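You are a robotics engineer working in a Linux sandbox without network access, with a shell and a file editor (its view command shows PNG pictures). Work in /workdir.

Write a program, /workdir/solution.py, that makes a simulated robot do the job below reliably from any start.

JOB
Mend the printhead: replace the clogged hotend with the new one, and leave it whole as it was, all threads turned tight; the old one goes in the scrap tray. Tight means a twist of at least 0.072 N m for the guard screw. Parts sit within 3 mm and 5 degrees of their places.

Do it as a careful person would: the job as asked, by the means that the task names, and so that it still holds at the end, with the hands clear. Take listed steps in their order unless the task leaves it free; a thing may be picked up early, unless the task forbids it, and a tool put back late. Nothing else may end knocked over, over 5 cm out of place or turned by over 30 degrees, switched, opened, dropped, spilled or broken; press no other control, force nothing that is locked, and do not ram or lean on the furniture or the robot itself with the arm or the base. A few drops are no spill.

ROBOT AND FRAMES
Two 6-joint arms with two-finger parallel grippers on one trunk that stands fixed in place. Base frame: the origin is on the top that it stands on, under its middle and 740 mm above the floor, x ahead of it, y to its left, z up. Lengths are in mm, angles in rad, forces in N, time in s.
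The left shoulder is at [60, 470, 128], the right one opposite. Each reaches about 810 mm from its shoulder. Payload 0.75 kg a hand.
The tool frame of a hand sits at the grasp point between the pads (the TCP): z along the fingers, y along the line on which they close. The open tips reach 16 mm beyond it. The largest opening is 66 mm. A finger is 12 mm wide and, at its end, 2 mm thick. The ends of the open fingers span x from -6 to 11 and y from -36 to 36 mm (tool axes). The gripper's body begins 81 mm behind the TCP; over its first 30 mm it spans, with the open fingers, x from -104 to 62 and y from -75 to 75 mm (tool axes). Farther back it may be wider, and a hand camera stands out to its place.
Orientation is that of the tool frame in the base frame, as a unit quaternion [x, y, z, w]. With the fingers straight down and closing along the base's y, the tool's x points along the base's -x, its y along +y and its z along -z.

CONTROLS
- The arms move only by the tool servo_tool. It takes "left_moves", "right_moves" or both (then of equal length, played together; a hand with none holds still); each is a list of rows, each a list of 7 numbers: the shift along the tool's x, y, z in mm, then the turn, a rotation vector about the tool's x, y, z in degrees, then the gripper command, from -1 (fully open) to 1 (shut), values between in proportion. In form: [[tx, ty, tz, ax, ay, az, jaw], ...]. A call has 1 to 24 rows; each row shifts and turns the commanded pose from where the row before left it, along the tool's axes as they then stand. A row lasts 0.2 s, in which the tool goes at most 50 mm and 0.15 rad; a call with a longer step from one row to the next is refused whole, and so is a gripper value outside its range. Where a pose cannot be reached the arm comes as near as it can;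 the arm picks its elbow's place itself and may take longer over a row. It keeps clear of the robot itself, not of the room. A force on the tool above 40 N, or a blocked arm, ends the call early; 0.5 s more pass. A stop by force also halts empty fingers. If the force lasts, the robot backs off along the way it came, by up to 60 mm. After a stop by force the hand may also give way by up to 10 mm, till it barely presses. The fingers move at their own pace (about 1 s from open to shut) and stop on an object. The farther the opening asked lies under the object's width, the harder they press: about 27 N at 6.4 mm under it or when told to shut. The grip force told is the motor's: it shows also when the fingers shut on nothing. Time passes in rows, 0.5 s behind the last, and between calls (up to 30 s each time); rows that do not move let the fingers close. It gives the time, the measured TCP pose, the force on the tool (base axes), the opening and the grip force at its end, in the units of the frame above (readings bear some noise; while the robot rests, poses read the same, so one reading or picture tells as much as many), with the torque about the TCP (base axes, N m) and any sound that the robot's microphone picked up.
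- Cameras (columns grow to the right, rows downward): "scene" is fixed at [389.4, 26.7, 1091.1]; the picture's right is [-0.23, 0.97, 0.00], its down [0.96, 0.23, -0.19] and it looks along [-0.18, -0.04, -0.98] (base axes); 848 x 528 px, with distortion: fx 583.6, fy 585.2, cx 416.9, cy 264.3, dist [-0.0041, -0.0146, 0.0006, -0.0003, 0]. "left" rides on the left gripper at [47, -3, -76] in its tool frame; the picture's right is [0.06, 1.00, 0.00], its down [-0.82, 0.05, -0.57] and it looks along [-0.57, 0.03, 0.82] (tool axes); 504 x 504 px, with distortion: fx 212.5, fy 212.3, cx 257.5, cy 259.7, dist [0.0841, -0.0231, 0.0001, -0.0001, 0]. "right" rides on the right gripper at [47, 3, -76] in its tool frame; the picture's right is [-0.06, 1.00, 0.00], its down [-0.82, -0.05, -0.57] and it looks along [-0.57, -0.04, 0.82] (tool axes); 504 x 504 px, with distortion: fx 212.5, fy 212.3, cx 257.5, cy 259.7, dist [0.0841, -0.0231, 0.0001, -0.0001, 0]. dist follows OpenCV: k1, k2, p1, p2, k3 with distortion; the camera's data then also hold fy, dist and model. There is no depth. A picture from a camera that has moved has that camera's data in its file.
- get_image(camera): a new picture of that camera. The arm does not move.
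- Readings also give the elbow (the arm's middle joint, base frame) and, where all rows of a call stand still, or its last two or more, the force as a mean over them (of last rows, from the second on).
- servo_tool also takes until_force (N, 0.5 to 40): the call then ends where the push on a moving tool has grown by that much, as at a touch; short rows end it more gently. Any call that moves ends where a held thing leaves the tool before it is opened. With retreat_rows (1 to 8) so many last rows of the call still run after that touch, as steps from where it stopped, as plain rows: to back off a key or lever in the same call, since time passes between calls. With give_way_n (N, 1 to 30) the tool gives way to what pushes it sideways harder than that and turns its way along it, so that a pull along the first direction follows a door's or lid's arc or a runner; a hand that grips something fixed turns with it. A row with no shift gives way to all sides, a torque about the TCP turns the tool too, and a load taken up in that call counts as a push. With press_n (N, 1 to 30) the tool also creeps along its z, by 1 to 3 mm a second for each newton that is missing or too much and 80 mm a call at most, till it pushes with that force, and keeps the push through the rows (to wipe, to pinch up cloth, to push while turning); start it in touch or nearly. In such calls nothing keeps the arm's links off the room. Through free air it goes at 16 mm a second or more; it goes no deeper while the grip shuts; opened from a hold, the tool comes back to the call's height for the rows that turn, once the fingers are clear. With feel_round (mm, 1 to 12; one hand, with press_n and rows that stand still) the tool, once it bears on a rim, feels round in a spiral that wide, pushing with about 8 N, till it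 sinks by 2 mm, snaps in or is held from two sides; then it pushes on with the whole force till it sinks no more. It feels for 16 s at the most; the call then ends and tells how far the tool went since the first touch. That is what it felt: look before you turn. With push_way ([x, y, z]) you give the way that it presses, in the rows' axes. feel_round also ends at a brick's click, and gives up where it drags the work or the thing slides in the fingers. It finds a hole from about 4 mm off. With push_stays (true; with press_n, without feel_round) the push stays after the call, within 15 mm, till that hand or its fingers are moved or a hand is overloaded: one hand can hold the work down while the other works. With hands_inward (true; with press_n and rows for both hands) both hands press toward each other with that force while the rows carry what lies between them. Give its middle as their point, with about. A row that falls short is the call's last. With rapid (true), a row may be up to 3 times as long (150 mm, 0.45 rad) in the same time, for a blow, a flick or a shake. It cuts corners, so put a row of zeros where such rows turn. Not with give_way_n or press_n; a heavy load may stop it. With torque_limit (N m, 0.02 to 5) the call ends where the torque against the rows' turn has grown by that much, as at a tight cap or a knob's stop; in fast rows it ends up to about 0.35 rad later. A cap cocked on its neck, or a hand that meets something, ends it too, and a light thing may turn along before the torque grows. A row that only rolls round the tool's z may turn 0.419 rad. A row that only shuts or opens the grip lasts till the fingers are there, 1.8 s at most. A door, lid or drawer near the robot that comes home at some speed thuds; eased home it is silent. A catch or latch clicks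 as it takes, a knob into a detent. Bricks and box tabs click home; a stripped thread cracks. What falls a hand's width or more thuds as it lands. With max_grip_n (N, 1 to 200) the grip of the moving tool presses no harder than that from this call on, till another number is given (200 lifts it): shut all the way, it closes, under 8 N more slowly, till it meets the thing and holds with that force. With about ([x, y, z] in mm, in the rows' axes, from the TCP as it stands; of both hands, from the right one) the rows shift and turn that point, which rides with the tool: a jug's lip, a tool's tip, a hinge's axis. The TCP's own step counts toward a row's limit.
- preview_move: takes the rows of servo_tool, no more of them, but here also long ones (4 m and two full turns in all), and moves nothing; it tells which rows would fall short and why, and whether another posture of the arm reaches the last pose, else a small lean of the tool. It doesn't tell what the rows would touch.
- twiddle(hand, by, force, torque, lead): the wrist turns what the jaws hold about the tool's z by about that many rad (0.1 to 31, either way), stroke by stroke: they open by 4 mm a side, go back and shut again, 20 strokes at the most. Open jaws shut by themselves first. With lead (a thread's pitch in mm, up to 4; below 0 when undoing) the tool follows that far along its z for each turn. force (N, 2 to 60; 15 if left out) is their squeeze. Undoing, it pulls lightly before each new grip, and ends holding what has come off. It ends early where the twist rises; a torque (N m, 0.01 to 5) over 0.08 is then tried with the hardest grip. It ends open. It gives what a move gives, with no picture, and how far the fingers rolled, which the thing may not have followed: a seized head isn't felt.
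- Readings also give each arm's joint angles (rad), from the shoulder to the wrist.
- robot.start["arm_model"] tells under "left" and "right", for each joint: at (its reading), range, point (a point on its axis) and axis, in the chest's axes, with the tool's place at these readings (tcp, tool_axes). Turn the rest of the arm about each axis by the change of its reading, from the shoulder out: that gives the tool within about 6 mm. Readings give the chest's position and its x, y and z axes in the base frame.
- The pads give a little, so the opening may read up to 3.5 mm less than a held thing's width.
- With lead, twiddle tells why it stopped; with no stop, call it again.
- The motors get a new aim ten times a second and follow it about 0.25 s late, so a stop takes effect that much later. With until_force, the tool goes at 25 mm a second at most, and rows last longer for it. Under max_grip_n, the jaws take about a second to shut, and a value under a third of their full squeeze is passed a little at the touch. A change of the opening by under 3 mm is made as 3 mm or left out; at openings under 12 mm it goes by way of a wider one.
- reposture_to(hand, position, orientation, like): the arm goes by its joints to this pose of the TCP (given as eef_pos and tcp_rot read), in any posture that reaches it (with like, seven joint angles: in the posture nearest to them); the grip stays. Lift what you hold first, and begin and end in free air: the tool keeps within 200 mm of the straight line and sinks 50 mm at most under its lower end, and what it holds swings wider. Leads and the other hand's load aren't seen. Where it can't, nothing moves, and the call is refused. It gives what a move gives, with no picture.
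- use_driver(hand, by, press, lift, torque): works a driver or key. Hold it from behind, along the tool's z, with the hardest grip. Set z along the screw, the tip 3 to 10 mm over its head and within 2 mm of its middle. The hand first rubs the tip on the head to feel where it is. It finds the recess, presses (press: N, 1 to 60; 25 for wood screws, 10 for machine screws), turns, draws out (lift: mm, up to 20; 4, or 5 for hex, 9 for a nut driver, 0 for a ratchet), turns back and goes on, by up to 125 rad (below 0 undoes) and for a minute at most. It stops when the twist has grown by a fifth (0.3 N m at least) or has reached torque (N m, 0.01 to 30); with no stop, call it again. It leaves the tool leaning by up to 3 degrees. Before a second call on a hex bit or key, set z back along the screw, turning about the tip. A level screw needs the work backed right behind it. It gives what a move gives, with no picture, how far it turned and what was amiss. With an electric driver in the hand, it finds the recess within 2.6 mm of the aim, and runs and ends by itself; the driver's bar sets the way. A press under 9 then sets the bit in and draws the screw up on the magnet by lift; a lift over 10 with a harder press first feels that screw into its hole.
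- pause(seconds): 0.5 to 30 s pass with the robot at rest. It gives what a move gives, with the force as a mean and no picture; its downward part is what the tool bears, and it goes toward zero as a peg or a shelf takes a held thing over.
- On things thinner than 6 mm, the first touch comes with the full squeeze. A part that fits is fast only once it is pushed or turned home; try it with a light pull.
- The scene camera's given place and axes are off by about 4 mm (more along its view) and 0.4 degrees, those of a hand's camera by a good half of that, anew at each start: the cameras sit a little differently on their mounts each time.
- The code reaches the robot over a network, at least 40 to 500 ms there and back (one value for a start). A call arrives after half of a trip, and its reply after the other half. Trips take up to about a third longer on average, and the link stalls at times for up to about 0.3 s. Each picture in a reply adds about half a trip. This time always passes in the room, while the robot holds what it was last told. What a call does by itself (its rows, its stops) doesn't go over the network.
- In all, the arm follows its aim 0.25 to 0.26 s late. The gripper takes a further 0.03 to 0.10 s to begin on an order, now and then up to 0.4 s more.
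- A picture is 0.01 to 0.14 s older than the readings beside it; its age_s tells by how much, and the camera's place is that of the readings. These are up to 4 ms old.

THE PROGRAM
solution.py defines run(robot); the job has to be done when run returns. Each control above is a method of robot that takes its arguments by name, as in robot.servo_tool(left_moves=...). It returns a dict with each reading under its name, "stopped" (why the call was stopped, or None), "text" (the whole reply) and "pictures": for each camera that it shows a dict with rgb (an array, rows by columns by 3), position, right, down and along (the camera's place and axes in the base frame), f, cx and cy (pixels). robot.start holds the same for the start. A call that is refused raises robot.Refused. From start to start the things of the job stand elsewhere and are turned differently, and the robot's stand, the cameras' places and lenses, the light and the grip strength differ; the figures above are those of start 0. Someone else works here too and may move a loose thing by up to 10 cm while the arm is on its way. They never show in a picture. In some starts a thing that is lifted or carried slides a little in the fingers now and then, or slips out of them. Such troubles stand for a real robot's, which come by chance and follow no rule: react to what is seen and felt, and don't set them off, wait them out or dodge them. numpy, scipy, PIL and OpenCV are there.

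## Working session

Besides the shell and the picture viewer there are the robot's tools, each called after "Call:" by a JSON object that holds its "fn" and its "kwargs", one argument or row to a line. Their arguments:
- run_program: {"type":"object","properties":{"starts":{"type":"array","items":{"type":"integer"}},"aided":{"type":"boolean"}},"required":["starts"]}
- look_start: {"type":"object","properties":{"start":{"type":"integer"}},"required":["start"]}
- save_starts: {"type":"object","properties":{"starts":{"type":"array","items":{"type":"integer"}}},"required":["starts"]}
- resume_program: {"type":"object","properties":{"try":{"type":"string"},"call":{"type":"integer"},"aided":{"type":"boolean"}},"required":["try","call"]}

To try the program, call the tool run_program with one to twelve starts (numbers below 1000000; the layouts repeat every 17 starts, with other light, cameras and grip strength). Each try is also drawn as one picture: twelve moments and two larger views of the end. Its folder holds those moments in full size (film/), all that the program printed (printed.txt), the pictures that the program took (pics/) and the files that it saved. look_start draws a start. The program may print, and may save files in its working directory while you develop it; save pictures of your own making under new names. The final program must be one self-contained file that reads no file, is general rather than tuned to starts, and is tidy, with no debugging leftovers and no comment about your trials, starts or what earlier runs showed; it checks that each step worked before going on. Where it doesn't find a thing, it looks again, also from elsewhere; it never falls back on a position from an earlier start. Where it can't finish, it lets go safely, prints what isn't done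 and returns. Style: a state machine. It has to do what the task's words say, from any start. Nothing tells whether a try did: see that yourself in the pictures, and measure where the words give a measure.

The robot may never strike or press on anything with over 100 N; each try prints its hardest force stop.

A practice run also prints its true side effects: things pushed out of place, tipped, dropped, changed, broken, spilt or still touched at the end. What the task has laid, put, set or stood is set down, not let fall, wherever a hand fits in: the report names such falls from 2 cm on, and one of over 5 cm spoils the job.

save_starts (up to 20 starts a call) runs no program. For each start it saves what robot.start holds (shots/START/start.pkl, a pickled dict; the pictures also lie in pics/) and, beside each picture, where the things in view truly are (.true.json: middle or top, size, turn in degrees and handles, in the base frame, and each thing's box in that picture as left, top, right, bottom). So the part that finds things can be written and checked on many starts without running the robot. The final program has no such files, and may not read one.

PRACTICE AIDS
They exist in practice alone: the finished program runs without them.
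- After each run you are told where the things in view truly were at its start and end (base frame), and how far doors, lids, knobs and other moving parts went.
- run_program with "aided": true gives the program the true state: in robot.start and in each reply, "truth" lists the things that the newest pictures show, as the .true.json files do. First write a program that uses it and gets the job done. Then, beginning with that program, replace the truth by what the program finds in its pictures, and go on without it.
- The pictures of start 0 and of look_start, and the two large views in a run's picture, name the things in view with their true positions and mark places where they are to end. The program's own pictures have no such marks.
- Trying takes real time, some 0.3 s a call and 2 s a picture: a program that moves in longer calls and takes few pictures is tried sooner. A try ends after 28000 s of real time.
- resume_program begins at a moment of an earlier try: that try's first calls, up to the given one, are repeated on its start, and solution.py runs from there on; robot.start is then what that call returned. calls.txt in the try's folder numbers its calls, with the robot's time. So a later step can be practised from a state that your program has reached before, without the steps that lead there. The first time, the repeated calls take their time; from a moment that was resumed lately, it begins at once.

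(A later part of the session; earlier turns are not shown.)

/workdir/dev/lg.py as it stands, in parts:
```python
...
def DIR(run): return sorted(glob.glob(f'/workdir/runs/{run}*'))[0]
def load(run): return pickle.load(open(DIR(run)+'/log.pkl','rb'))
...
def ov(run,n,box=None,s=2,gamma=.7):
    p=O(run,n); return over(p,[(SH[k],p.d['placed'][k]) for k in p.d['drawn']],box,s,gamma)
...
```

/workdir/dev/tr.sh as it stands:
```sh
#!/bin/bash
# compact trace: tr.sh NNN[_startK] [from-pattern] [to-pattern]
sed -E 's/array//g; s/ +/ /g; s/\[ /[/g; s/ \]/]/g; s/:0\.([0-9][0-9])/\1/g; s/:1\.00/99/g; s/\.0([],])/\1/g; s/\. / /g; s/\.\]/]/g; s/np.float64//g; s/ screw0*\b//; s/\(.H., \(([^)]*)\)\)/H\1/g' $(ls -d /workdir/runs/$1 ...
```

Call:
{"fn": "run_program", "kwargs": {
  "starts": [17,19,23,24,25,27],
  "aided": true
}}

```text
start 17: the program ran to its end; ended at 1148 s after 712 calls; force stops 0; side effects: none; picture: runs/079_start17/film.png
truly, at the start (base frame, mm): new hotend middle [114.0, -13.0, 11.0], turned 167.0 degrees; fan duct middle [138.0, -170.0, 29.0], turned 90.0 degrees; small fan middle [141.0, -170.0, 49.0], turned 90.0 degrees; fan guard middle [138.0, -170.0, 53.0], turned 90.0 degrees; guard screw middle [119.0, -200.0, 54.0], turned 90.0 degrees; guard screw middle [119.0, -140.0, 54.0], turned 90.0 degrees; clogged hotend middle [144.0, -170.0, 23.0], turned 90.0 degrees; scrap tray top [232.0, 175.0, 4.0], turned 90.0 degrees; screw block middle [252.0, -340.0, 7.0], turned 90.0 degrees; electric cross screwdriver middle [81.0, 223.0, 159.0], turned 66.0 degrees; scrap tray middle [232.0, 175.0, 13.0], turned 90.0 degrees; way bar (green end pushed in: it drives in; red: o middle [76.0, 225.0, 108.0], slid to -5.0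 (shut -5.0, open 5.0)
truly, at the end (base frame, mm): new hotend middle [144.0, -170.0, 23.0], turned 90.0 degrees; neck clamp middle [119.0, -169.0, 35.0], turned 89.0 degrees; fan duct middle [138.0, -169.0, 29.0], turned 90.0 degrees; small fan middle [142.0, -169.0, 49.0], turned 91.0 degrees; fan guard middle [138.0, -170.0, 53.0], turned 91.0 degrees; guard screw middle [119.0, -200.0, 54.0], turned 19.0 degrees; guard screw middle [119.0, -140.0, 54.0], turned -130.0 degrees; clogged hotend middle [239.0, 173.0, 15.0], turned 179.0 degrees; scrap tray top [239.0, 174.0, 4.0], turned 90.0 degrees; electric cross screwdriver middle [83.0, 221.0, 159.0], turned 65.0 degrees; way bar (green end pushed in: it drives in; red: o middle [78.0, 224.0, 109.0], slid to -5.0 (shut -5.0, open 5.0); cross screwdriver middle [47.0, 147.0, 101.0], turned 66.0 degrees; electric cross screwdriver shaft middle [82.0, 223.0, 55.0], turned to 6182.2 degrees (shut 0.0, open 360.0); tool block middle [64.0, 184.0, 35.0], turned 66.0 degrees; printhead carriage middle [112.0, -170.0, 30.0], turned 90.0 degrees; scrap tray middle [239.0, 174.0, 13.0], turned 90.0 degrees
truly, parts that move: way bar (green end pushed in: it drives in; red: o slides from -5 (shut) to 5 (open) mm: -5 at the start, -5 to 5 on the way, -5 at the end; electric cross screwdriver shaft turns from 0 (shut) to 360 (open) degrees: -0 at the start, -0 to 10824.2 on the way, 6182.2 at the end
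Done: the new hotend is in, the guard screws are tight, and the clogged hotend lies in the scrap tray.
t 1148.3 calls 712

start 19: the program ran to its end; ended at 1151 s after 785 calls; force stops 0; side effects: none; picture: runs/079_start19/film.png
truly, at the start (base frame, mm): new hotend middle [41.0, -123.0, 11.0], turned -133.0 degrees; fan duct middle [162.0, 70.0, 29.0], turned -90.0 degrees; small fan middle [159.0, 70.0, 49.0], turned -90.0 degrees; fan guard middle [162.0, 70.0, 53.0], turned -90.0 degrees; guard screw middle [181.0, 100.0, 54.0], turned -90.0 degrees; guard screw middle [181.0, 40.0, 54.0], turned -90.0 degrees; clogged hotend middle [156.0, 70.0, 23.0], turned -90.0 degrees; scrap tray top [68.0, -275.0, 4.0], turned -90.0 degrees; electric cross screwdriver middle [247.0, -191.0, 159.0], turned -111.0 degrees; way bar (green end pushed in: it drives in; red: o middle [252.0, -193.0, 108.0], slid to -5.0 (shut -5.0, open 5.0); cross screwdriver middle [276.0, -113.0, 101.0], turned -111.0 degrees; leaflet middle [482.0, 96.0, 133.0], turned -84.0 degrees; tool block middle [261.0, -151.0, 35.0], turned -111.0 degrees; printhead carriage middle [188.0, 70.0, 30.0], turned -90.0 degrees; scrap tray middle [68.0, -275.0, 13.0], turned -90.0 degrees; screw block middle [48.0, 240.0, 7.0], turned -90.0 degrees
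truly, at the end (base frame, mm): new hotend middle [156.0, 70.0, 23.0], turned -90.0 degrees; fan duct middle [161.0, 70.0, 29.0], turned -90.0 degrees; small fan middle [158.0, 69.0, 49.0], turned -90.0 degrees; fan guard middle [161.0, 69.0, 53.0], turned -90.0 degrees; guard screw middle [181.0, 100.0, 54.0], turned 19.0 degrees; guard screw middle [181.0, 40.0, 54.0], turned 122.0 degrees; clogged hotend middle [68.0, -270.0, 15.0], turned 30.0 degrees; scrap tray top [68.0, -274.0, 4.0], turned -90.0 degrees; electric cross screwdriver middle [247.0, -189.0, 159.0], turned -110.0 degrees; way bar (green end pushed in: it drives in; red: o middle [251.0, -192.0, 109.0], slid to -5.0 (shut -5.0, open 5.0); cross screwdriver middle [276.0, -113.0, 101.0], turned -111.0 degrees; scrap tray middle [68.0, -274.0, 13.0], turned -90.0 degrees; screw block middle [48.0, 240.0, 7.0], turned -90.0 degrees; tool block middle [261.0, -151.0, 35.0], turned -111.0 degrees; printhead carriage middle [188.0, 70.0, 30.0], turned -90.0 degrees
truly, parts that move: way bar (green end pushed in: it drives in; red: o slides from -5 (shut) to 5 (open) mm: -5 at the start, -5 to 5 on the way, -5 at the end; electric cross screwdriver shaft turns from 0 (shut) to 360 (open) degrees: -0 at the start, -0 to 12809.1 on the way, 8215.1 at the end
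Done: the new hotend is in, the guard screws are tight, and the clogged hotend lies in the scrap tray.
t 1150.7 calls 785

start 23: the program ran to its end; ended at 1339 s after 816 calls; force stops 0; side effects: none; picture: runs/079_start23/film.png
truly, at the start (base frame, mm): new hotend middle [216.0, -60.0, 11.0], turned -126.0 degrees; neck clamp middle [131.0, 70.0, 35.0], turned -90.0 degrees; fan duct middle [112.0, 70.0, 29.0], turned -90.0 degrees; small fan middle [109.0, 70.0, 49.0], turned -90.0 degrees; fan guard middle [112.0, 70.0, 53.0], turned -90.0 degrees; guard screw middle [131.0, 100.0, 54.0], turned -90.0 degrees; guard screw middle [131.0, 40.0, 54.0], turned -90.0 degrees; clogged hotend middle [106.0, 70.0, 23.0], turned -90.0 degrees; scrap tray top [18.0, -275.0, 4.0], turned -90.0 degrees; cross screwdriver middle [152.0, -160.0, 101.0], turned -94.0 degrees; electric cross screwdriver middle [148.0, -243.0, 159.0], turned -94.0 degrees; way bar (green end pushed in: it drives in; red: o middle [153.0, -244.0, 108.0], slid to -5.0 (shut -5.0, open 5.0); leaflet middle [426.0, 11.0, 133.0], turned -78.0 degrees; electric cross screwdriver shaft middle [147.0, -244.0, 55.0], turned to -0.0 degrees (shut 0.0, open 360.0); tool block middle [150.0, -201.0, 35.0], turned -94.0 degrees; printhead carriage middle [138.0, 70.0, 30.0], turned -90.0 degrees
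truly, at the end (base frame, mm): new hotend middle [106.0, 70.0, 23.0], turned -90.0 degrees; neck clamp middle [131.0, 70.0, 35.0], turned -90.0 degrees; fan duct middle [112.0, 69.0, 29.0], turned -90.0 degrees; small fan middle [108.0, 69.0, 49.0], turned -90.0 degrees; fan guard middle [112.0, 70.0, 53.0], turned -90.0 degrees; guard screw middle [131.0, 100.0, 54.0], turned -177.0 degrees; guard screw middle [131.0, 40.0, 54.0], turned -149.0 degrees; clogged hotend middle [13.0, -274.0, 15.0], turned -1.0 degrees; scrap tray top [18.0, -275.0, 4.0], turned -90.0 degrees; electric cross screwdriver middle [145.0, -241.0, 159.0], turned -94.0 degrees; way bar (green end pushed in: it drives in; red: o middle [151.0, -242.0, 109.0], slid to -5.0 (shut -5.0, open 5.0); cross screwdriver middle [152.0, -160.0, 101.0], turned -94.0 degrees; electric cross screwdriver shaft middle [147.0, -243.0, 55.0], turned to 9652.5 degrees (shut 0.0, open 360.0); tool block middle [150.0, -201.0, 35.0], turned -94.0 degrees; scrap tray middle [18.0, -275.0, 13.0], turned -90.0 degrees; screw block middle [-2.0, 240.0, 7.0], turned -90.0 degrees
truly, parts that move: way bar (green end pushed in: it drives in; red: o slides from -5 (shut) to 5 (open) mm: -5 at the start, -5 to 5 on the way, -5 at the end; electric cross screwdriver shaft turns from 0 (shut) to 360 (open) degrees: -0 at the start, -0 to 14323.8 on the way, 9652.5 at the end
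Trouble: stopped in row 5 (left hand): the held thing left the tool; the commanded pose is now the measured one
Trouble: the right hand out of reach, approached as far as the arm can
Done: the new hotend is in, the guard screws are tight, and the clogged hotend lies in the scrap tray.
t 1338.4 calls 816

start 24: the program ran to its end; ended at 1360 s after 871 calls; force stops 0; side effects: none; picture: runs/079_start24/film.png
truly, at the start (base frame, mm): new hotend middle [111.0, -82.0, 11.0], turned 61.0 degrees; neck clamp middle [181.0, 70.0, 35.0], turned -90.0 degrees; fan duct middle [162.0, 70.0, 29.0], turned -90.0 degrees; small fan middle [159.0, 70.0, 49.0], turned -90.0 degrees; fan guard middle [162.0, 70.0, 53.0], turned -90.0 degrees; guard screw middle [181.0, 100.0, 54.0], turned -90.0 degrees; guard screw middle [181.0, 40.0, 54.0], turned -90.0 degrees; clogged hotend middle [156.0, 70.0, 23.0], turned -90.0 degrees; scrap tray top [126.0, -235.0, 4.0], turned -115.0 degrees; cross screwdriver middle [307.0, -222.0, 101.0], turned -79.0 degrees; electric cross screwdriver middle [324.0, -303.0, 159.0], turned -79.0 degrees; leaflet middle [443.0, 117.0, 133.0], turned -85.0 degrees; way bar (green end pushed in: it drives in; red: o middle [329.0, -303.0, 108.0], slid to -5.0 (shut -5.0, open 5.0); tool block middle [315.0, -262.0, 35.0], turned -79.0 degrees; electric cross screwdriver shaft middle [324.0, -304.0, 55.0], turned to -0.0 degrees (shut 0.0, open 360.0); printhead carriage middle [188.0, 70.0, 30.0], turned -90.0 degrees
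truly, at the end (base frame, mm): new hotend middle [156.0, 70.0, 23.0], turned -91.0 degrees; neck clamp middle [181.0, 70.0, 35.0], turned -91.0 degrees; fan duct middle [162.0, 70.0, 29.0], turned -90.0 degrees; small fan middle [159.0, 69.0, 49.0], turned -90.0 degrees; fan guard middle [163.0, 69.0, 53.0], turned -90.0 degrees; guard screw middle [181.0, 100.0, 54.0], turned 161.0 degrees; guard screw middle [181.0, 40.0, 54.0], turned 34.0 degrees; clogged hotend middle [128.0, -233.0, 15.0], turned -24.0 degrees; scrap tray top [127.0, -232.0, 4.0], turned -115.0 degrees; electric cross screwdriver middle [326.0, -304.0, 159.0], turned -91.0 degrees; cross screwdriver middle [307.0, -222.0, 101.0], turned -78.0 degrees; way bar (green end pushed in: it drives in; red: o middle [330.0, -304.0, 108.0], slid to -5.0 (shut -5.0, open 5.0); scrap tray middle [127.0, -232.0, 13.0], turned -115.0 degrees; screw block middle [48.0, 240.0, 7.0], turned -90.0 degrees; electric cross screwdriver shaft middle [325.0, -304.0, 55.0], turned to 8851.9 degrees (shut 0.0, open 360.0); tool block middle [316.0, -262.0, 35.0], turned -78.0 degrees
truly, parts that move: way bar (green end pushed in: it drives in; red: o slides from -5 (shut) to 5 (open) mm: -5 at the start, -5 to 5 on the way, -5 at the end; electric cross screwdriver shaft turns from 0 (shut) to 360 (open) degrees: -0 at the start, -0 to 13310.7 on the way, 8851.9 at the end
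Trouble: the clogged hotend is not where it was
Trouble: the clogged hotend is gone from under the hand
Done: the new hotend is in, the guard screws are tight, and the clogged hotend lies in the scrap tray.
t 1360.3 calls 871

start 25: the program ran to its end; ended at 1226 s after 840 calls; force stops 0; side effects: none; picture: runs/079_start25/film.png
truly, at the start (base frame, mm): new hotend middle [220.0, -10.0, 11.0], turned 38.0 degrees; fan duct middle [112.0, 120.0, 29.0], turned -90.0 degrees; small fan middle [109.0, 120.0, 49.0], turned -90.0 degrees; fan guard middle [112.0, 120.0, 53.0], turned -90.0 degrees; clogged hotend middle [106.0, 120.0, 23.0], turned -90.0 degrees; scrap tray top [18.0, -225.0, 4.0], turned -90.0 degrees; cross screwdriver middle [148.0, -131.0, 101.0], turned -76.0 degrees; electric cross screwdriver middle [169.0, -211.0, 159.0], turned -76.0 degrees; printhead carriage middle [138.0, 120.0, 30.0], turned -90.0 degrees; leaflet middle [413.0, 199.0, 133.0], turned -85.0 degrees; tool block middle [158.0, -171.0, 35.0], turned -76.0 degrees; scrap tray middle [18.0, -225.0, 13.0], turned -90.0 degrees
truly, at the end (base frame, mm): new hotend middle [106.0, 120.0, 23.0], turned -91.0 degrees; fan duct middle [111.0, 119.0, 29.0], turned -90.0 degrees; small fan middle [108.0, 119.0, 49.0], turned -90.0 degrees; fan guard middle [111.0, 119.0, 53.0], turned -90.0 degrees; guard screw middle [131.0, 150.0, 54.0], turned 11.0 degrees; guard screw middle [131.0, 90.0, 54.0], turned -120.0 degrees; clogged hotend middle [12.0, -223.0, 15.0], turned -180.0 degrees; scrap tray top [18.0, -224.0, 4.0], turned -90.0 degrees; electric cross screwdriver middle [169.0, -210.0, 159.0], turned -76.0 degrees; way bar (green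 end pushed in: it drives in; red: o middle [174.0, -210.0, 109.0], slid to -5.0 (shut -5.0, open 5.0); cross screwdriver middle [148.0, -131.0, 101.0], turned -76.0 degrees; tool block middle [158.0, -171.0, 35.0], turned -76.0 degrees; printhead carriage middle [138.0, 120.0, 30.0], turned -90.0 degrees; scrap tray middle [18.0, -224.0, 13.0], turned -90.0 degrees; screw block middle [-2.0, 290.0, 7.0], turned -90.0 degrees; leaflet middle [413.0, 199.0, 133.0], turned -85.0 degrees
truly, parts that move: way bar (green end pushed in: it drives in; red: o slides from -5 (shut) to 5 (open) mm: -5 at the start, -5 to 5 on the way, -5 at the end; electric cross screwdriver shaft turns from 0 (shut) to 360 (open) degrees: -0 at the start, -0 to 11943.7 on the way, 7663.4 at the end
Trouble: stopped in row 1 (left hand): the held thing left the tool; the commanded pose is now the measured one
Trouble: stopped in row 1 (left hand): the held thing left the tool; the commanded pose is now the measured one
Done: the new hotend is in, the guard screws are tight, and the clogged hotend lies in the scrap tray.
t 1225.4 calls 840

start 27: the program ran to its end; ended at 393 s after 305 calls; force stops 0; side effects: ph drivers power is still touched; picture: runs/079_start27/film.png
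truly, at the start (base frame, mm): new hotend middle [274.0, -41.0, 11.0], turned -100.0 degrees; neck clamp middle [181.0, 70.0, 35.0], turned -90.0 degrees; fan duct middle [162.0, 70.0, 29.0], turned -90.0 degrees; small fan middle [159.0, 70.0, 49.0], turned -90.0 degrees; fan guard middle [162.0, 70.0, 53.0], turned -90.0 degrees; guard screw middle [181.0, 100.0, 54.0], turned -90.0 degrees; guard screw middle [181.0, 40.0, 54.0], turned -90.0 degrees; clogged hotend middle [156.0, 70.0, 23.0], turned -90.0 degrees; scrap tray top [68.0, -275.0, 4.0], turned -90.0 degrees; electric cross screwdriver middle [251.0, -211.0, 159.0], turned -54.0 degrees; cross screwdriver middle [201.0, -145.0, 101.0], turned -54.0 degrees; way bar (green end pushed in: it drives in; red: o middle [255.0, -209.0, 108.0], slid to -5.0 (shut -5.0, open 5.0); electric cross screwdriver shaft middle [251.0, -212.0, 55.0], turned to -0.0 degrees (shut 0.0, open 360.0); leaflet middle [472.0, 17.0, 133.0], turned -86.0 degrees; tool block middle [225.0, -178.0, 35.0], turned -54.0 degrees; printhead carriage middle [188.0, 70.0, 30.0], turned -90.0 degrees
truly, at the end (base frame, mm): new hotend middle [274.0, -41.0, 11.0], turned -100.0 degrees; neck clamp middle [181.0, 70.0, 35.0], turned -90.0 degrees; fan duct middle [162.0, 70.0, 29.0], turned -90.0 degrees; small fan middle [159.0, 70.0, 49.0], turned -90.0 degrees; fan guard middle [162.0, 70.0, 54.0], turned -90.0 degrees; guard screw middle [181.0, 99.0, 58.0], turned 71.0 degrees; guard screw middle [181.0, 40.0, 58.0], turned 39.0 degrees; clogged hotend middle [156.0, 70.0, 23.0], turned -90.0 degrees; scrap tray top [68.0, -275.0, 4.0], turned -90.0 degrees; electric cross screwdriver middle [127.0, -249.0, 330.0], turned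 164.0 degrees; way bar (green end pushed in: it drives in; red: o middle [117.0, -283.0, 294.0], slid to -5.0 (shut -5.0, open 5.0); electric cross screwdriver shaft middle [109.0, -311.0, 249.0], turned to 10340.7 degrees (shut 0.0, open 360.0); cross screwdriver middle [201.0, -145.0, 101.0], turned -54.0 degrees; tool block middle [225.0, -178.0, 35.0], turned -54.0 degrees; scrap tray middle [68.0, -275.0, 13.0], turned -90.0 degrees; screw block middle [48.0, 240.0, 7.0], turned -90.0 degrees
truly, parts that move: way bar (green end pushed in: it drives in; red: o slides from -5 (shut) to 5 (open) mm: -5 at the start, -5 to -5 on the way, -5 at the end; electric cross screwdriver shaft turns from 0 (shut) to 360 (open) degrees: -0 at the start, -0 to 10340.7 on the way, 10340.7 at the end
Trouble: the driver's bar did not switch
Trouble: the near camera does not show the driver
Trouble: the right hand has no clear way
Trouble: the right hand has no clear way
Trouble: the right hand has no clear way
Trouble: the right hand has no clear way
Trouble: the right hand has no clear way
Trouble: the right hand has no clear way
Trouble: the right hand has no clear way
Not done: unscrew, guard_off, duct_off, clamp_off, old_out, scrap, fetch_new, new_in, clamp_on, duct_on, guard_on, tighten, finish
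t 393.4 calls 305
```

```bash
cd /workdir && cp -r src /tmp/src_079 && dev/tr.sh 079_start27 'set_bar' | grep -v spot | cut -c1-190 | tail -42; for s in 17 19 23 24 25; do echo $s; dev/tr.sh 079_start$s | grep -E 'screw_misses.* h [3-6]\.|guard_gap' | sed -E 's/ y-?[0-9]+ t/ t/g' | cut -c1-130; done
```

```text
[258] t=351 > back_off right
[258] t=351 > look_round 
=== unscrew call 263 t=354
[263] t=354 > work_screws 
[263] t=354 > set_bar 
=== stow_driver call 263 t=354
[263] ## Trouble: the right hand has no clear way
=== recover call 263 t=354
[265] t=358 > back_off left
[266] t=358 > back_off right
[266] t=358 > look_round 
=== unscrew call 271 t=361
[271] t=361 > work_screws 
[271] t=361 > set_bar 
=== stow_driver call 271 t=361
[271] ## Trouble: the right hand has no clear way
=== recover call 271 t=361
[273] t=365 > back_off left
[274] t=366 > back_off right
[274] t=366 > look_round 
[279] t=368 > give_up 
=== stow_driver call 280 t=371
[280] ## Trouble: the right hand has no clear way
=== recover call 280 t=371
[282] t=373 > back_off left
[283] t=374 > back_off right
[283] t=374 > look_round 
=== stow_driver call 288 t=376
[288] ## Trouble: the right hand has no clear way
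=== recover call 288 t=376
[290] t=380 > back_off left
[291] t=381 > back_off right
[291] t=381 > look_round 
=== stow_driver call 296 t=384
[296] ## Trouble: the right hand has no clear way
=== recover call 296 t=384
[298] t=387 > back_off left
[299] t=388 > back_off right
[299] t=388 > look_round 
[305] ## Not done: unscrew, guard_off, duct_off, clamp_off, old_out, scrap, fetch_new, new_in, clamp_on, duct_on, guard_on, tighten, finish
=== end call 305 t=393
[305] ## t 393.4 calls 305
17
 -> guard_gap 0.1 h -0.2 29 0 49 t0 | 26 0 54 t0 | 7 -29 58 t0 | 7 30 58 t0
 -> screw_misses [[0.3, 0.1], [0.2, 0.1]] h 6.4 29 0 49 t0 | 25 -1 60 t1 | 7 -30 61 t1 | 7 30 61 t1
 -> screw_misses [[0.1, 0.5], [-0.4, 0.2]] h 4.2 29 0 49 t0 | 25 -1 58 t1 | 7 -30 58 t0 | 7 30 58 t0
 -> guard_gap 0.1 h -0.2 30 1 49 t0 | 27 0 54 t0 | 7 -30 58 t0 | 7 30 58 t0
 -> guard_gap 0.1 h -0.1 30 1 49 t0 | 27 0 54 t0 | 7 -30 58 t0 | 7 30 58 t0
 -> guard_gap -0.4 h -0.6 30 1 49 t0 | 26 0 53 t0 | 7 -30 54 t0 | 7 30 54 t0
19
 -> guard_gap 0.7 h 0.7 -29 0 49 t0 | -26 0 54 t0 | -7 30 58 t0 | -7 -31 58 t0
 -> screw_misses [[-1.9, 1.5], [0.3, -0.4]] h 4.6 -29 0 49 t0 | -28 1 59 t2 | -9 32 61 t1 | -7 -30 58 t0
 -> screw_misses [[-0.6, -0.4], [-0.1, 0.3]] h 4.8 -30 0 49 t0 | -27 1 59 t2 | -7 30 60 t2 | -7 -30 58 t0
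 -> screw_misses [[-0.3, -0], [-0.2, 0.4]] h 4.8 -30 0 49 t0 | -27 1 59 t2 | -7 30 60 t2 | -7 -30 58 t0
 -> guard_gap -0.1 h -0.2 -30 0 49 t0 | -27 0 54 t0 | -7 30 58 t0 | -7 -30 58 t0
 -> guard_gap 0.1 h 0.0 -30 0 49 t0 | -27 0 54 t0 | -7 30 58 t0 | -7 -30 58 t0
 -> guard_gap 0.1 h 0.0 -30 -1 49 t0 | -27 -1 53 t0 | -7 30 54 t0 | -7 -30 54 t0
23
 -> guard_gap 0.7 h 0.7 -29 0 49 t0 | -26 0 54 t0 | -7 30 58 t0 | -7 -30 58 t0
 -> screw_misses [[-0.5, -0.1], [0.1, -0.6]] h 4.0 -29 1 49 t0 | -26 0 58 t1 | -7 30 58 t0 | -7 -30 58 t0
 -> screw_misses [[-0.4, -0.3], [0.2, -0.5]] h 3.9 -29 1 49 t0 | -26 0 58 t1 | -7 30 58 t0 | -7 -30 58 t0
 -> guard_gap -0.1 h -0.3 -30 0 49 t0 | -27 1 54 t0 | -7 30 58 t0 | -7 -30 58 t0
 -> guard_gap 0.3 h 0.2 -30 0 49 t0 | -27 1 54 t0 | -7 30 58 t0 | -7 -30 58 t0
 -> guard_gap 0.2 h 0.2 -30 -1 49 t0 | -26 0 53 t0 | -7 30 54 t0 | -7 -30 54 t0
24
 -> guard_gap 0.8 h 0.7 -29 -1 49 t0 | -26 -1 54 t0 | -7 30 58 t0 | -7 -31 58 t0
 -> screw_misses [[0.7, 0.1], [1.7, -0.7]] h 5.9 -29 -1 49 t0 | -24 0 60 t0 | -7 30 60 t0 | -5 -29 61 t8
 -> screw_misses [[0.2, 0.2], [0.8, -2.2]] h 4.3 -29 0 49 t0 | -24 1 58 t0 | -7 30 58 t0 | -5 -29 61 t13
 -> screw_misses [[0.4, 0.5], [-0.2, 0.5]] h 4.4 -29 0 49 t0 | -26 0 58 t0 | -7 30 58 t0 | -7 -30 58 t0
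 -> screw_misses [[0.2, 0.5], [-0, 0.4]] h 4.3 -29 0 49 t0 | -26 0 58 t0 | -7 30 58 t0 | -7 -30 58 t0
 -> guard_gap 0.5 h 0.2 -29 0 49 t0 | -26 -1 54 t0 | -7 30 58 t0 | -7 -30 58 t0
 -> guard_gap 0.4 h 0.4 -29 0 49 t0 | -26 -1 54 t0 | -7 30 58 t0 | -7 -30 58 t0
 -> guard_gap 0.4 h 0.3 -29 -1 49 t0 | -25 -1 53 t0 | -7 30 54 t0 | -7 -30 54 t0
25
 -> guard_gap 0.9 h 0.8 -29 0 49 t0 | -26 0 54 t0 | -7 30 58 t0 | -7 -31 58 t0
 -> screw_misses [[1, 0.9], [0.3, 1.1]] h 6.9 -29 0 49 t0 | -26 1 60 t1 | -6 31 61 t1 | -7 -29 61 t2
 -> screw_misses [[-0.1, -0], [-0, -0]] h 4.4 -29 1 49 t0 | -27 0 58 t1 | -7 30 58 t1 | -7 -30 58 t0
 -> screw_misses [[0.1, -0.4], [0.2, -0.4]] h 4.3 -29 1 49 t0 | -27 0 58 t1 | -7 30 58 t1 | -7 -30 58 t0
 -> guard_gap 0.5 h 0.4 -30 0 49 t1 | -27 0 54 t1 | -8 30 58 t0 | -7 -30 58 t0
 -> guard_gap 0.8 h 0.8 -30 0 49 t0 | -27 0 54 t0 | -8 30 58 t0 | -7 -30 58 t0
 -> guard_gap 0.3 h 0.2 -30 -1 49 t0 | -27 -1 53 t0 | -7 30 54 t0 | -7 -30 54 t0
```

```bash
cd /workdir && dev/tr.sh 079_start27 | sed -n '/did not switch/,+16p;' | grep -v spot | cut -c1-200 | head -24; dev/tr.sh 079_start27 | grep -B14 'did not switch' | cut -c1-200;  PYTHONPATH=$PYTHONPATH:/workdir/dev python3 -c "
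from lg import *
import re
L=load('079_start27')
for n,k,kw,r in L:
    if 'max_grip_n' in kw and n<240: print(n,kw['max_grip_n'],r['left_opening'],r['left_gripper_force'],r.get('heard'),r['left_contact_force'],r['right_contact_force'])
"
```

```text
[86] ## Trouble: the driver's bar did not switch
=== recover call 86 t=129
[88] t=131 > back_off left
[89] t=132 > back_off right
[89] t=132 > look_round 
=== unscrew call 94 t=138
[94] t=138 > work_screws 
=== take_driver call 94 t=138
[94] t=138 > set_bar 
[98] obs r - drive38 est[169.6 25.8 156] true[170 22 152] y-90.1/None t14.1/[0.01, -0.23, 0.97]
[98] obs r - drive28 est[169.6 25.8 156] true[170 22 152] y-90.1/None t14.1/[0.01, -0.23, 0.97]
[101] obs l - drive56 est[169.3 25.1 151.1] true[170 22 151] y-89.1/None t13.1/[0.01, -0.23, 0.97]
[104] obs l - drive43 est[169.2 24.5 150.6] true[171 22 150] y-89.1/None t13.0/[0.01, -0.23, 0.97]
[104] ## Trouble: the near camera does not show the driver
=== take_driver call 48 t=70
[52] obs r - drive53 
[52] spot electric driver False 
[55] obs r - drive56 block69 est[221.9 -174.8 35.9] true[225 -178 35] y-53.6/-54.0 t0.5/0
[65] obs r - drive51 est[246.5 -208.3 102.8] true[249 -212 101] y36.1/None t0.9/[0.01, 0, 1]
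[65] obs r - drive51 est[246.5 -208.2 102.9] true[249 -212 101] y36.2/None t0.9/[0.01, 0, 1]
[65] t=99 > set_bar 
[70] obs r - drive44 est[169.1 26 161.9] true[170 24 161] y-89.7/None t15.0/[0, -0.26, 0.96]
[70] obs r - drive34 est[169.1 26 161.9] true[170 24 161] y-89.7/None t15.0/[0, -0.26, 0.96]
[73] obs l - drive55 est[168.3 26.5 161] true[169 24 161] y-89.6/None t15.1/[0, -0.26, 0.96]
[76] obs l - drive55 est[167.7 26.4 160.2] true[169 23 161] y-89.7/None t15.2/[0, -0.26, 0.96]
[83] obs l - drive55 est[169.4 26.8 162] true[171 23 162] y-93.1/None t15.5/[0, -0.27, 0.96]
[86] obs r - drive37 est[169.2 27 162.2] true[170 23 162] y-93.1/None t15.6/[0, -0.27, 0.96]
[86] obs r - drive13 est[169.2 27 162.2] true[170 23 162] y-93.1/None t15.6/[0, -0.27, 0.96]
[86] ## Trouble: the driver's bar did not switch
79 8 41.2 9.4 None [-1.4, 1.1, -1.2] [2.9, 6.4, -1.0]
80 200 66.0 0.0 None [-0.9, 0.0, -1.5] [3.1, 6.4, -1.8]
89 200 66.0 0.2 None [2.0, -2.3, -1.5] [1.9, 4.7, -2.4]
107 200 66.0 0.1 None [-0.7, -0.5, 3.2] [0.0, 2.0, 0.8]
126 8 42.2 7.3 None [0.2, -1.5, 0.7] [-0.8, 0.3, -1.1]
127 200 66.0 0.1 None [2.7, -1.3, -2.2] [-2.0, -0.2, -1.5]
```

```bash
cd /workdir && PYTHONPATH=$PYTHONPATH:/workdir/dev python3 -c "
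from lg import *
ims=[np.array(ov('079_start27',n,None,1.2)) for n in (55,76,83)]+[np.array(ov('079_start25',n,None,1.2)) for n in sorted(int(f.split('_')[-1][:-4]) for f in glob.glob(DIR('079_start25')+'/o_*.pkl') if 45<int(f.split('_')[-1][:-4])<90)[1:9:3]]
cv2.imwrite('/tmp/a.png',np.vstack([np.hstack(ims[:3]),np.hstack(ims[3:6])])[...,::-1])
"; dev/tr.sh 079_start27 | grep -E 'obs|##|> |===' | sed -n '22,200p' | grep -v -E 'back_off|look_round|recover' | cut -c1-160 | sed -n '1,60p' | tail -44
```

```text
[104] obs l - drive43 est[169.2 24.5 150.6] true[171 22 150] y-89.1/None t13.0/[0.01, -0.23, 0.97]
[104] ## Trouble: the near camera does not show the driver
=== unscrew call 113 t=164
[113] t=164 > work_screws 
=== take_driver call 113 t=164
[113] t=164 > set_bar 
[117] obs r - drive33 est[169.4 24.2 157.4] true[171 21 157] y-90.1/None t14.2/[0.01, -0.24, 0.97]
[117] obs r - drive36 est[169.4 24.2 157.4] true[171 21 157] y-90.1/None t14.2/[0.01, -0.24, 0.97]
[120] obs l - drive54 est[170.1 22.6 156.7] true[171 21 157] y-89.4/None t13.5/[0.01, -0.24, 0.97]
[123] obs l - drive48 est[170.3 22 156] true[172 21 156] y-89.0/None t13.5/[0.01, -0.24, 0.97]
[130] obs l - drive51 est[168.8 23.4 155.4] true[170 22 155] y-88.8/None t13.7/[0.01, -0.24, 0.97]
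[133] obs r - drive42 est[169.3 23.1 155] true[172 22 156] y-88.8/None t13.6/[0.01, -0.25, 0.97]
[133] obs r - drive41 est[169.3 23.1 155] true[172 22 156] y-88.8/None t13.6/[0.01, -0.25, 0.97]
[133] t=192 > turn_screw right guard 
[136] obs r - drive45 est[179 44.6 83.8] true[182 43 84] y-103.2/None t0.2/[-0.01, -0.01, 1]
[136] obs r - drive45 est[179 44.6 83.8] true[182 43 84] y-103.2/None t0.2/[-0.01, -0.01, 1]
[140] obs l [1.2 0.2 0.1 -0.2 0.3 -0] print78 carri71 hoten00 clamp12 duct32 fan56 guard69 screw60 drive75 est[178.6 42.1 74] true[180 40 73] y-103.0/None t0.2/
[144] obs l [-0.2 0.5 -0.5 -0.2 0.1 0] print81 carri49 hoten00 clamp60 duct58 fan00 guard76 screw65 drive61 est[178.3 41.6 72] true[181 39 71] y-103.3/None t0.2
[144] t=209 > set_bit right guard 
[149] obs l [-0.4 -0.2 -0.2 -0 0.1 0.1] print82 carri50 hoten00 clamp77 duct63 fan00 guard82 drive54 est[177.8 42.7 62.8] true[180 41 62] y-102.9/None t0.2/[0, 
[152] obs l [-0.1 -0.2 0.2 -0.1 0.1 0] print80 carri60 hoten00 clamp67 duct68 fan00 guard78 drive55 est[178.8 41.8 63.9] true[181 40 63] y-103.1/None t0.2/[0, 0
 -> set_bit True bit 0.6
[153] t=220 > run_driver 
 -> run_driver True bit 4.9
[161] t=226 > draw_bit
[164] obs l [0.1 0.1 -0.1 -0.1 -0.1 -0.1] print78 carri63 hoten00 clamp70 duct68 fan00 guard76 drive57 est[179.7 44.5 67.8] true[181 42 67] y-101.6/None t0.2/[0
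 -> draw_bit None [([181, 100, 54], -90, 0), ([181, 40, 58], 39, 0)] bit 10.1
[167] obs r - drive49 est[179.6 43.6 85.3] true[181 41 84] y-102.3/None t0.5/[0, 0.01, 1]
[167] obs r - drive29 est[179.1 44.1 84.5] true[181 41 84] y-103.0/None t0.3/[0, 0.01, 1]
[167] t=232 > turn_screw left guard 
[171] obs r - drive42 est[178.5 103.8 88.3] true[180 102 87] y-101.7/None t0.3/[0, -0.01, 1]
[171] obs r - drive30 est[178.5 103.8 88.3] true[180 102 87] y-101.7/None t0.3/[0, -0.01, 1]
[175] obs l [0.6 0.8 -0 -0.1 0.1 -0] print72 carri81 hoten07 clamp12 duct56 fan00 guard68 screw60 drive79 est[178.3 103.7 71] true[179 102 70] y-101.8/None t0.4
[179] obs l [0.6 0.5 -0.4 0.1 -0 0.1] print77 carri77 hoten12 clamp25 duct69 fan00 guard78 screw60 drive53 est[177.2 103.6 68.9] true[180 101 68] y-102.3/None t
[179] t=253 > set_bit left guard 
[182] obs l [0.1 -0.1 -0.2 -0.1 -0 0] print78 carri70 hoten12 clamp22 duct71 fan00 guard78 drive53 est[178.1 102.9 65.3] true[180 100 64] y-101.7/None t0.3/[0, 
[187] obs l [0.7 0.4 -0 0.2 -0.1 -0] print77 carri72 hoten12 clamp25 duct40 fan00 guard73 drive41 est[178.1 103.7 63] true[180 101 62] y-101.6/None t0.4/[0, -0.
 -> set_bit False bit 1.7
[188] t=264 > draw_bit
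[191] obs l [-0.2 -0.3 -0.4 -0.1 0.1 0.1] print79 carri41 hoten12 clamp34 duct62 fan00 guard77 drive45 est[179.1 108.1 64] true[180 100 63] y-100.5/None t1.2/[0
 -> draw_bit None [([181, 100, 54], -90, 0), ([181, 40, 58], 39, 0)] bit 6.3
[194] obs r - drive45 est[177.2 99.6 77.4] true[178 97 76] y-101.4/None t1.9/[0.01, 0.03, 1] H[-8.1, 26.6, 77.4]
[194] obs r - drive45 est[177.1 99.4 77.5] true[178 97 76] y-101.4/None t1.9/[0.01, 0.03, 1] H[-8.2, 26.4, 77.5]
[197] obs l [-0.4 -0.2 0.4 -0.1 0 0] print75 carri66 hoten12 clamp25 duct64 fan00 guard71 screw75 drive68 est[176.3 101.5 77.9] true[178 97 77] y-101.2/None t1.
```

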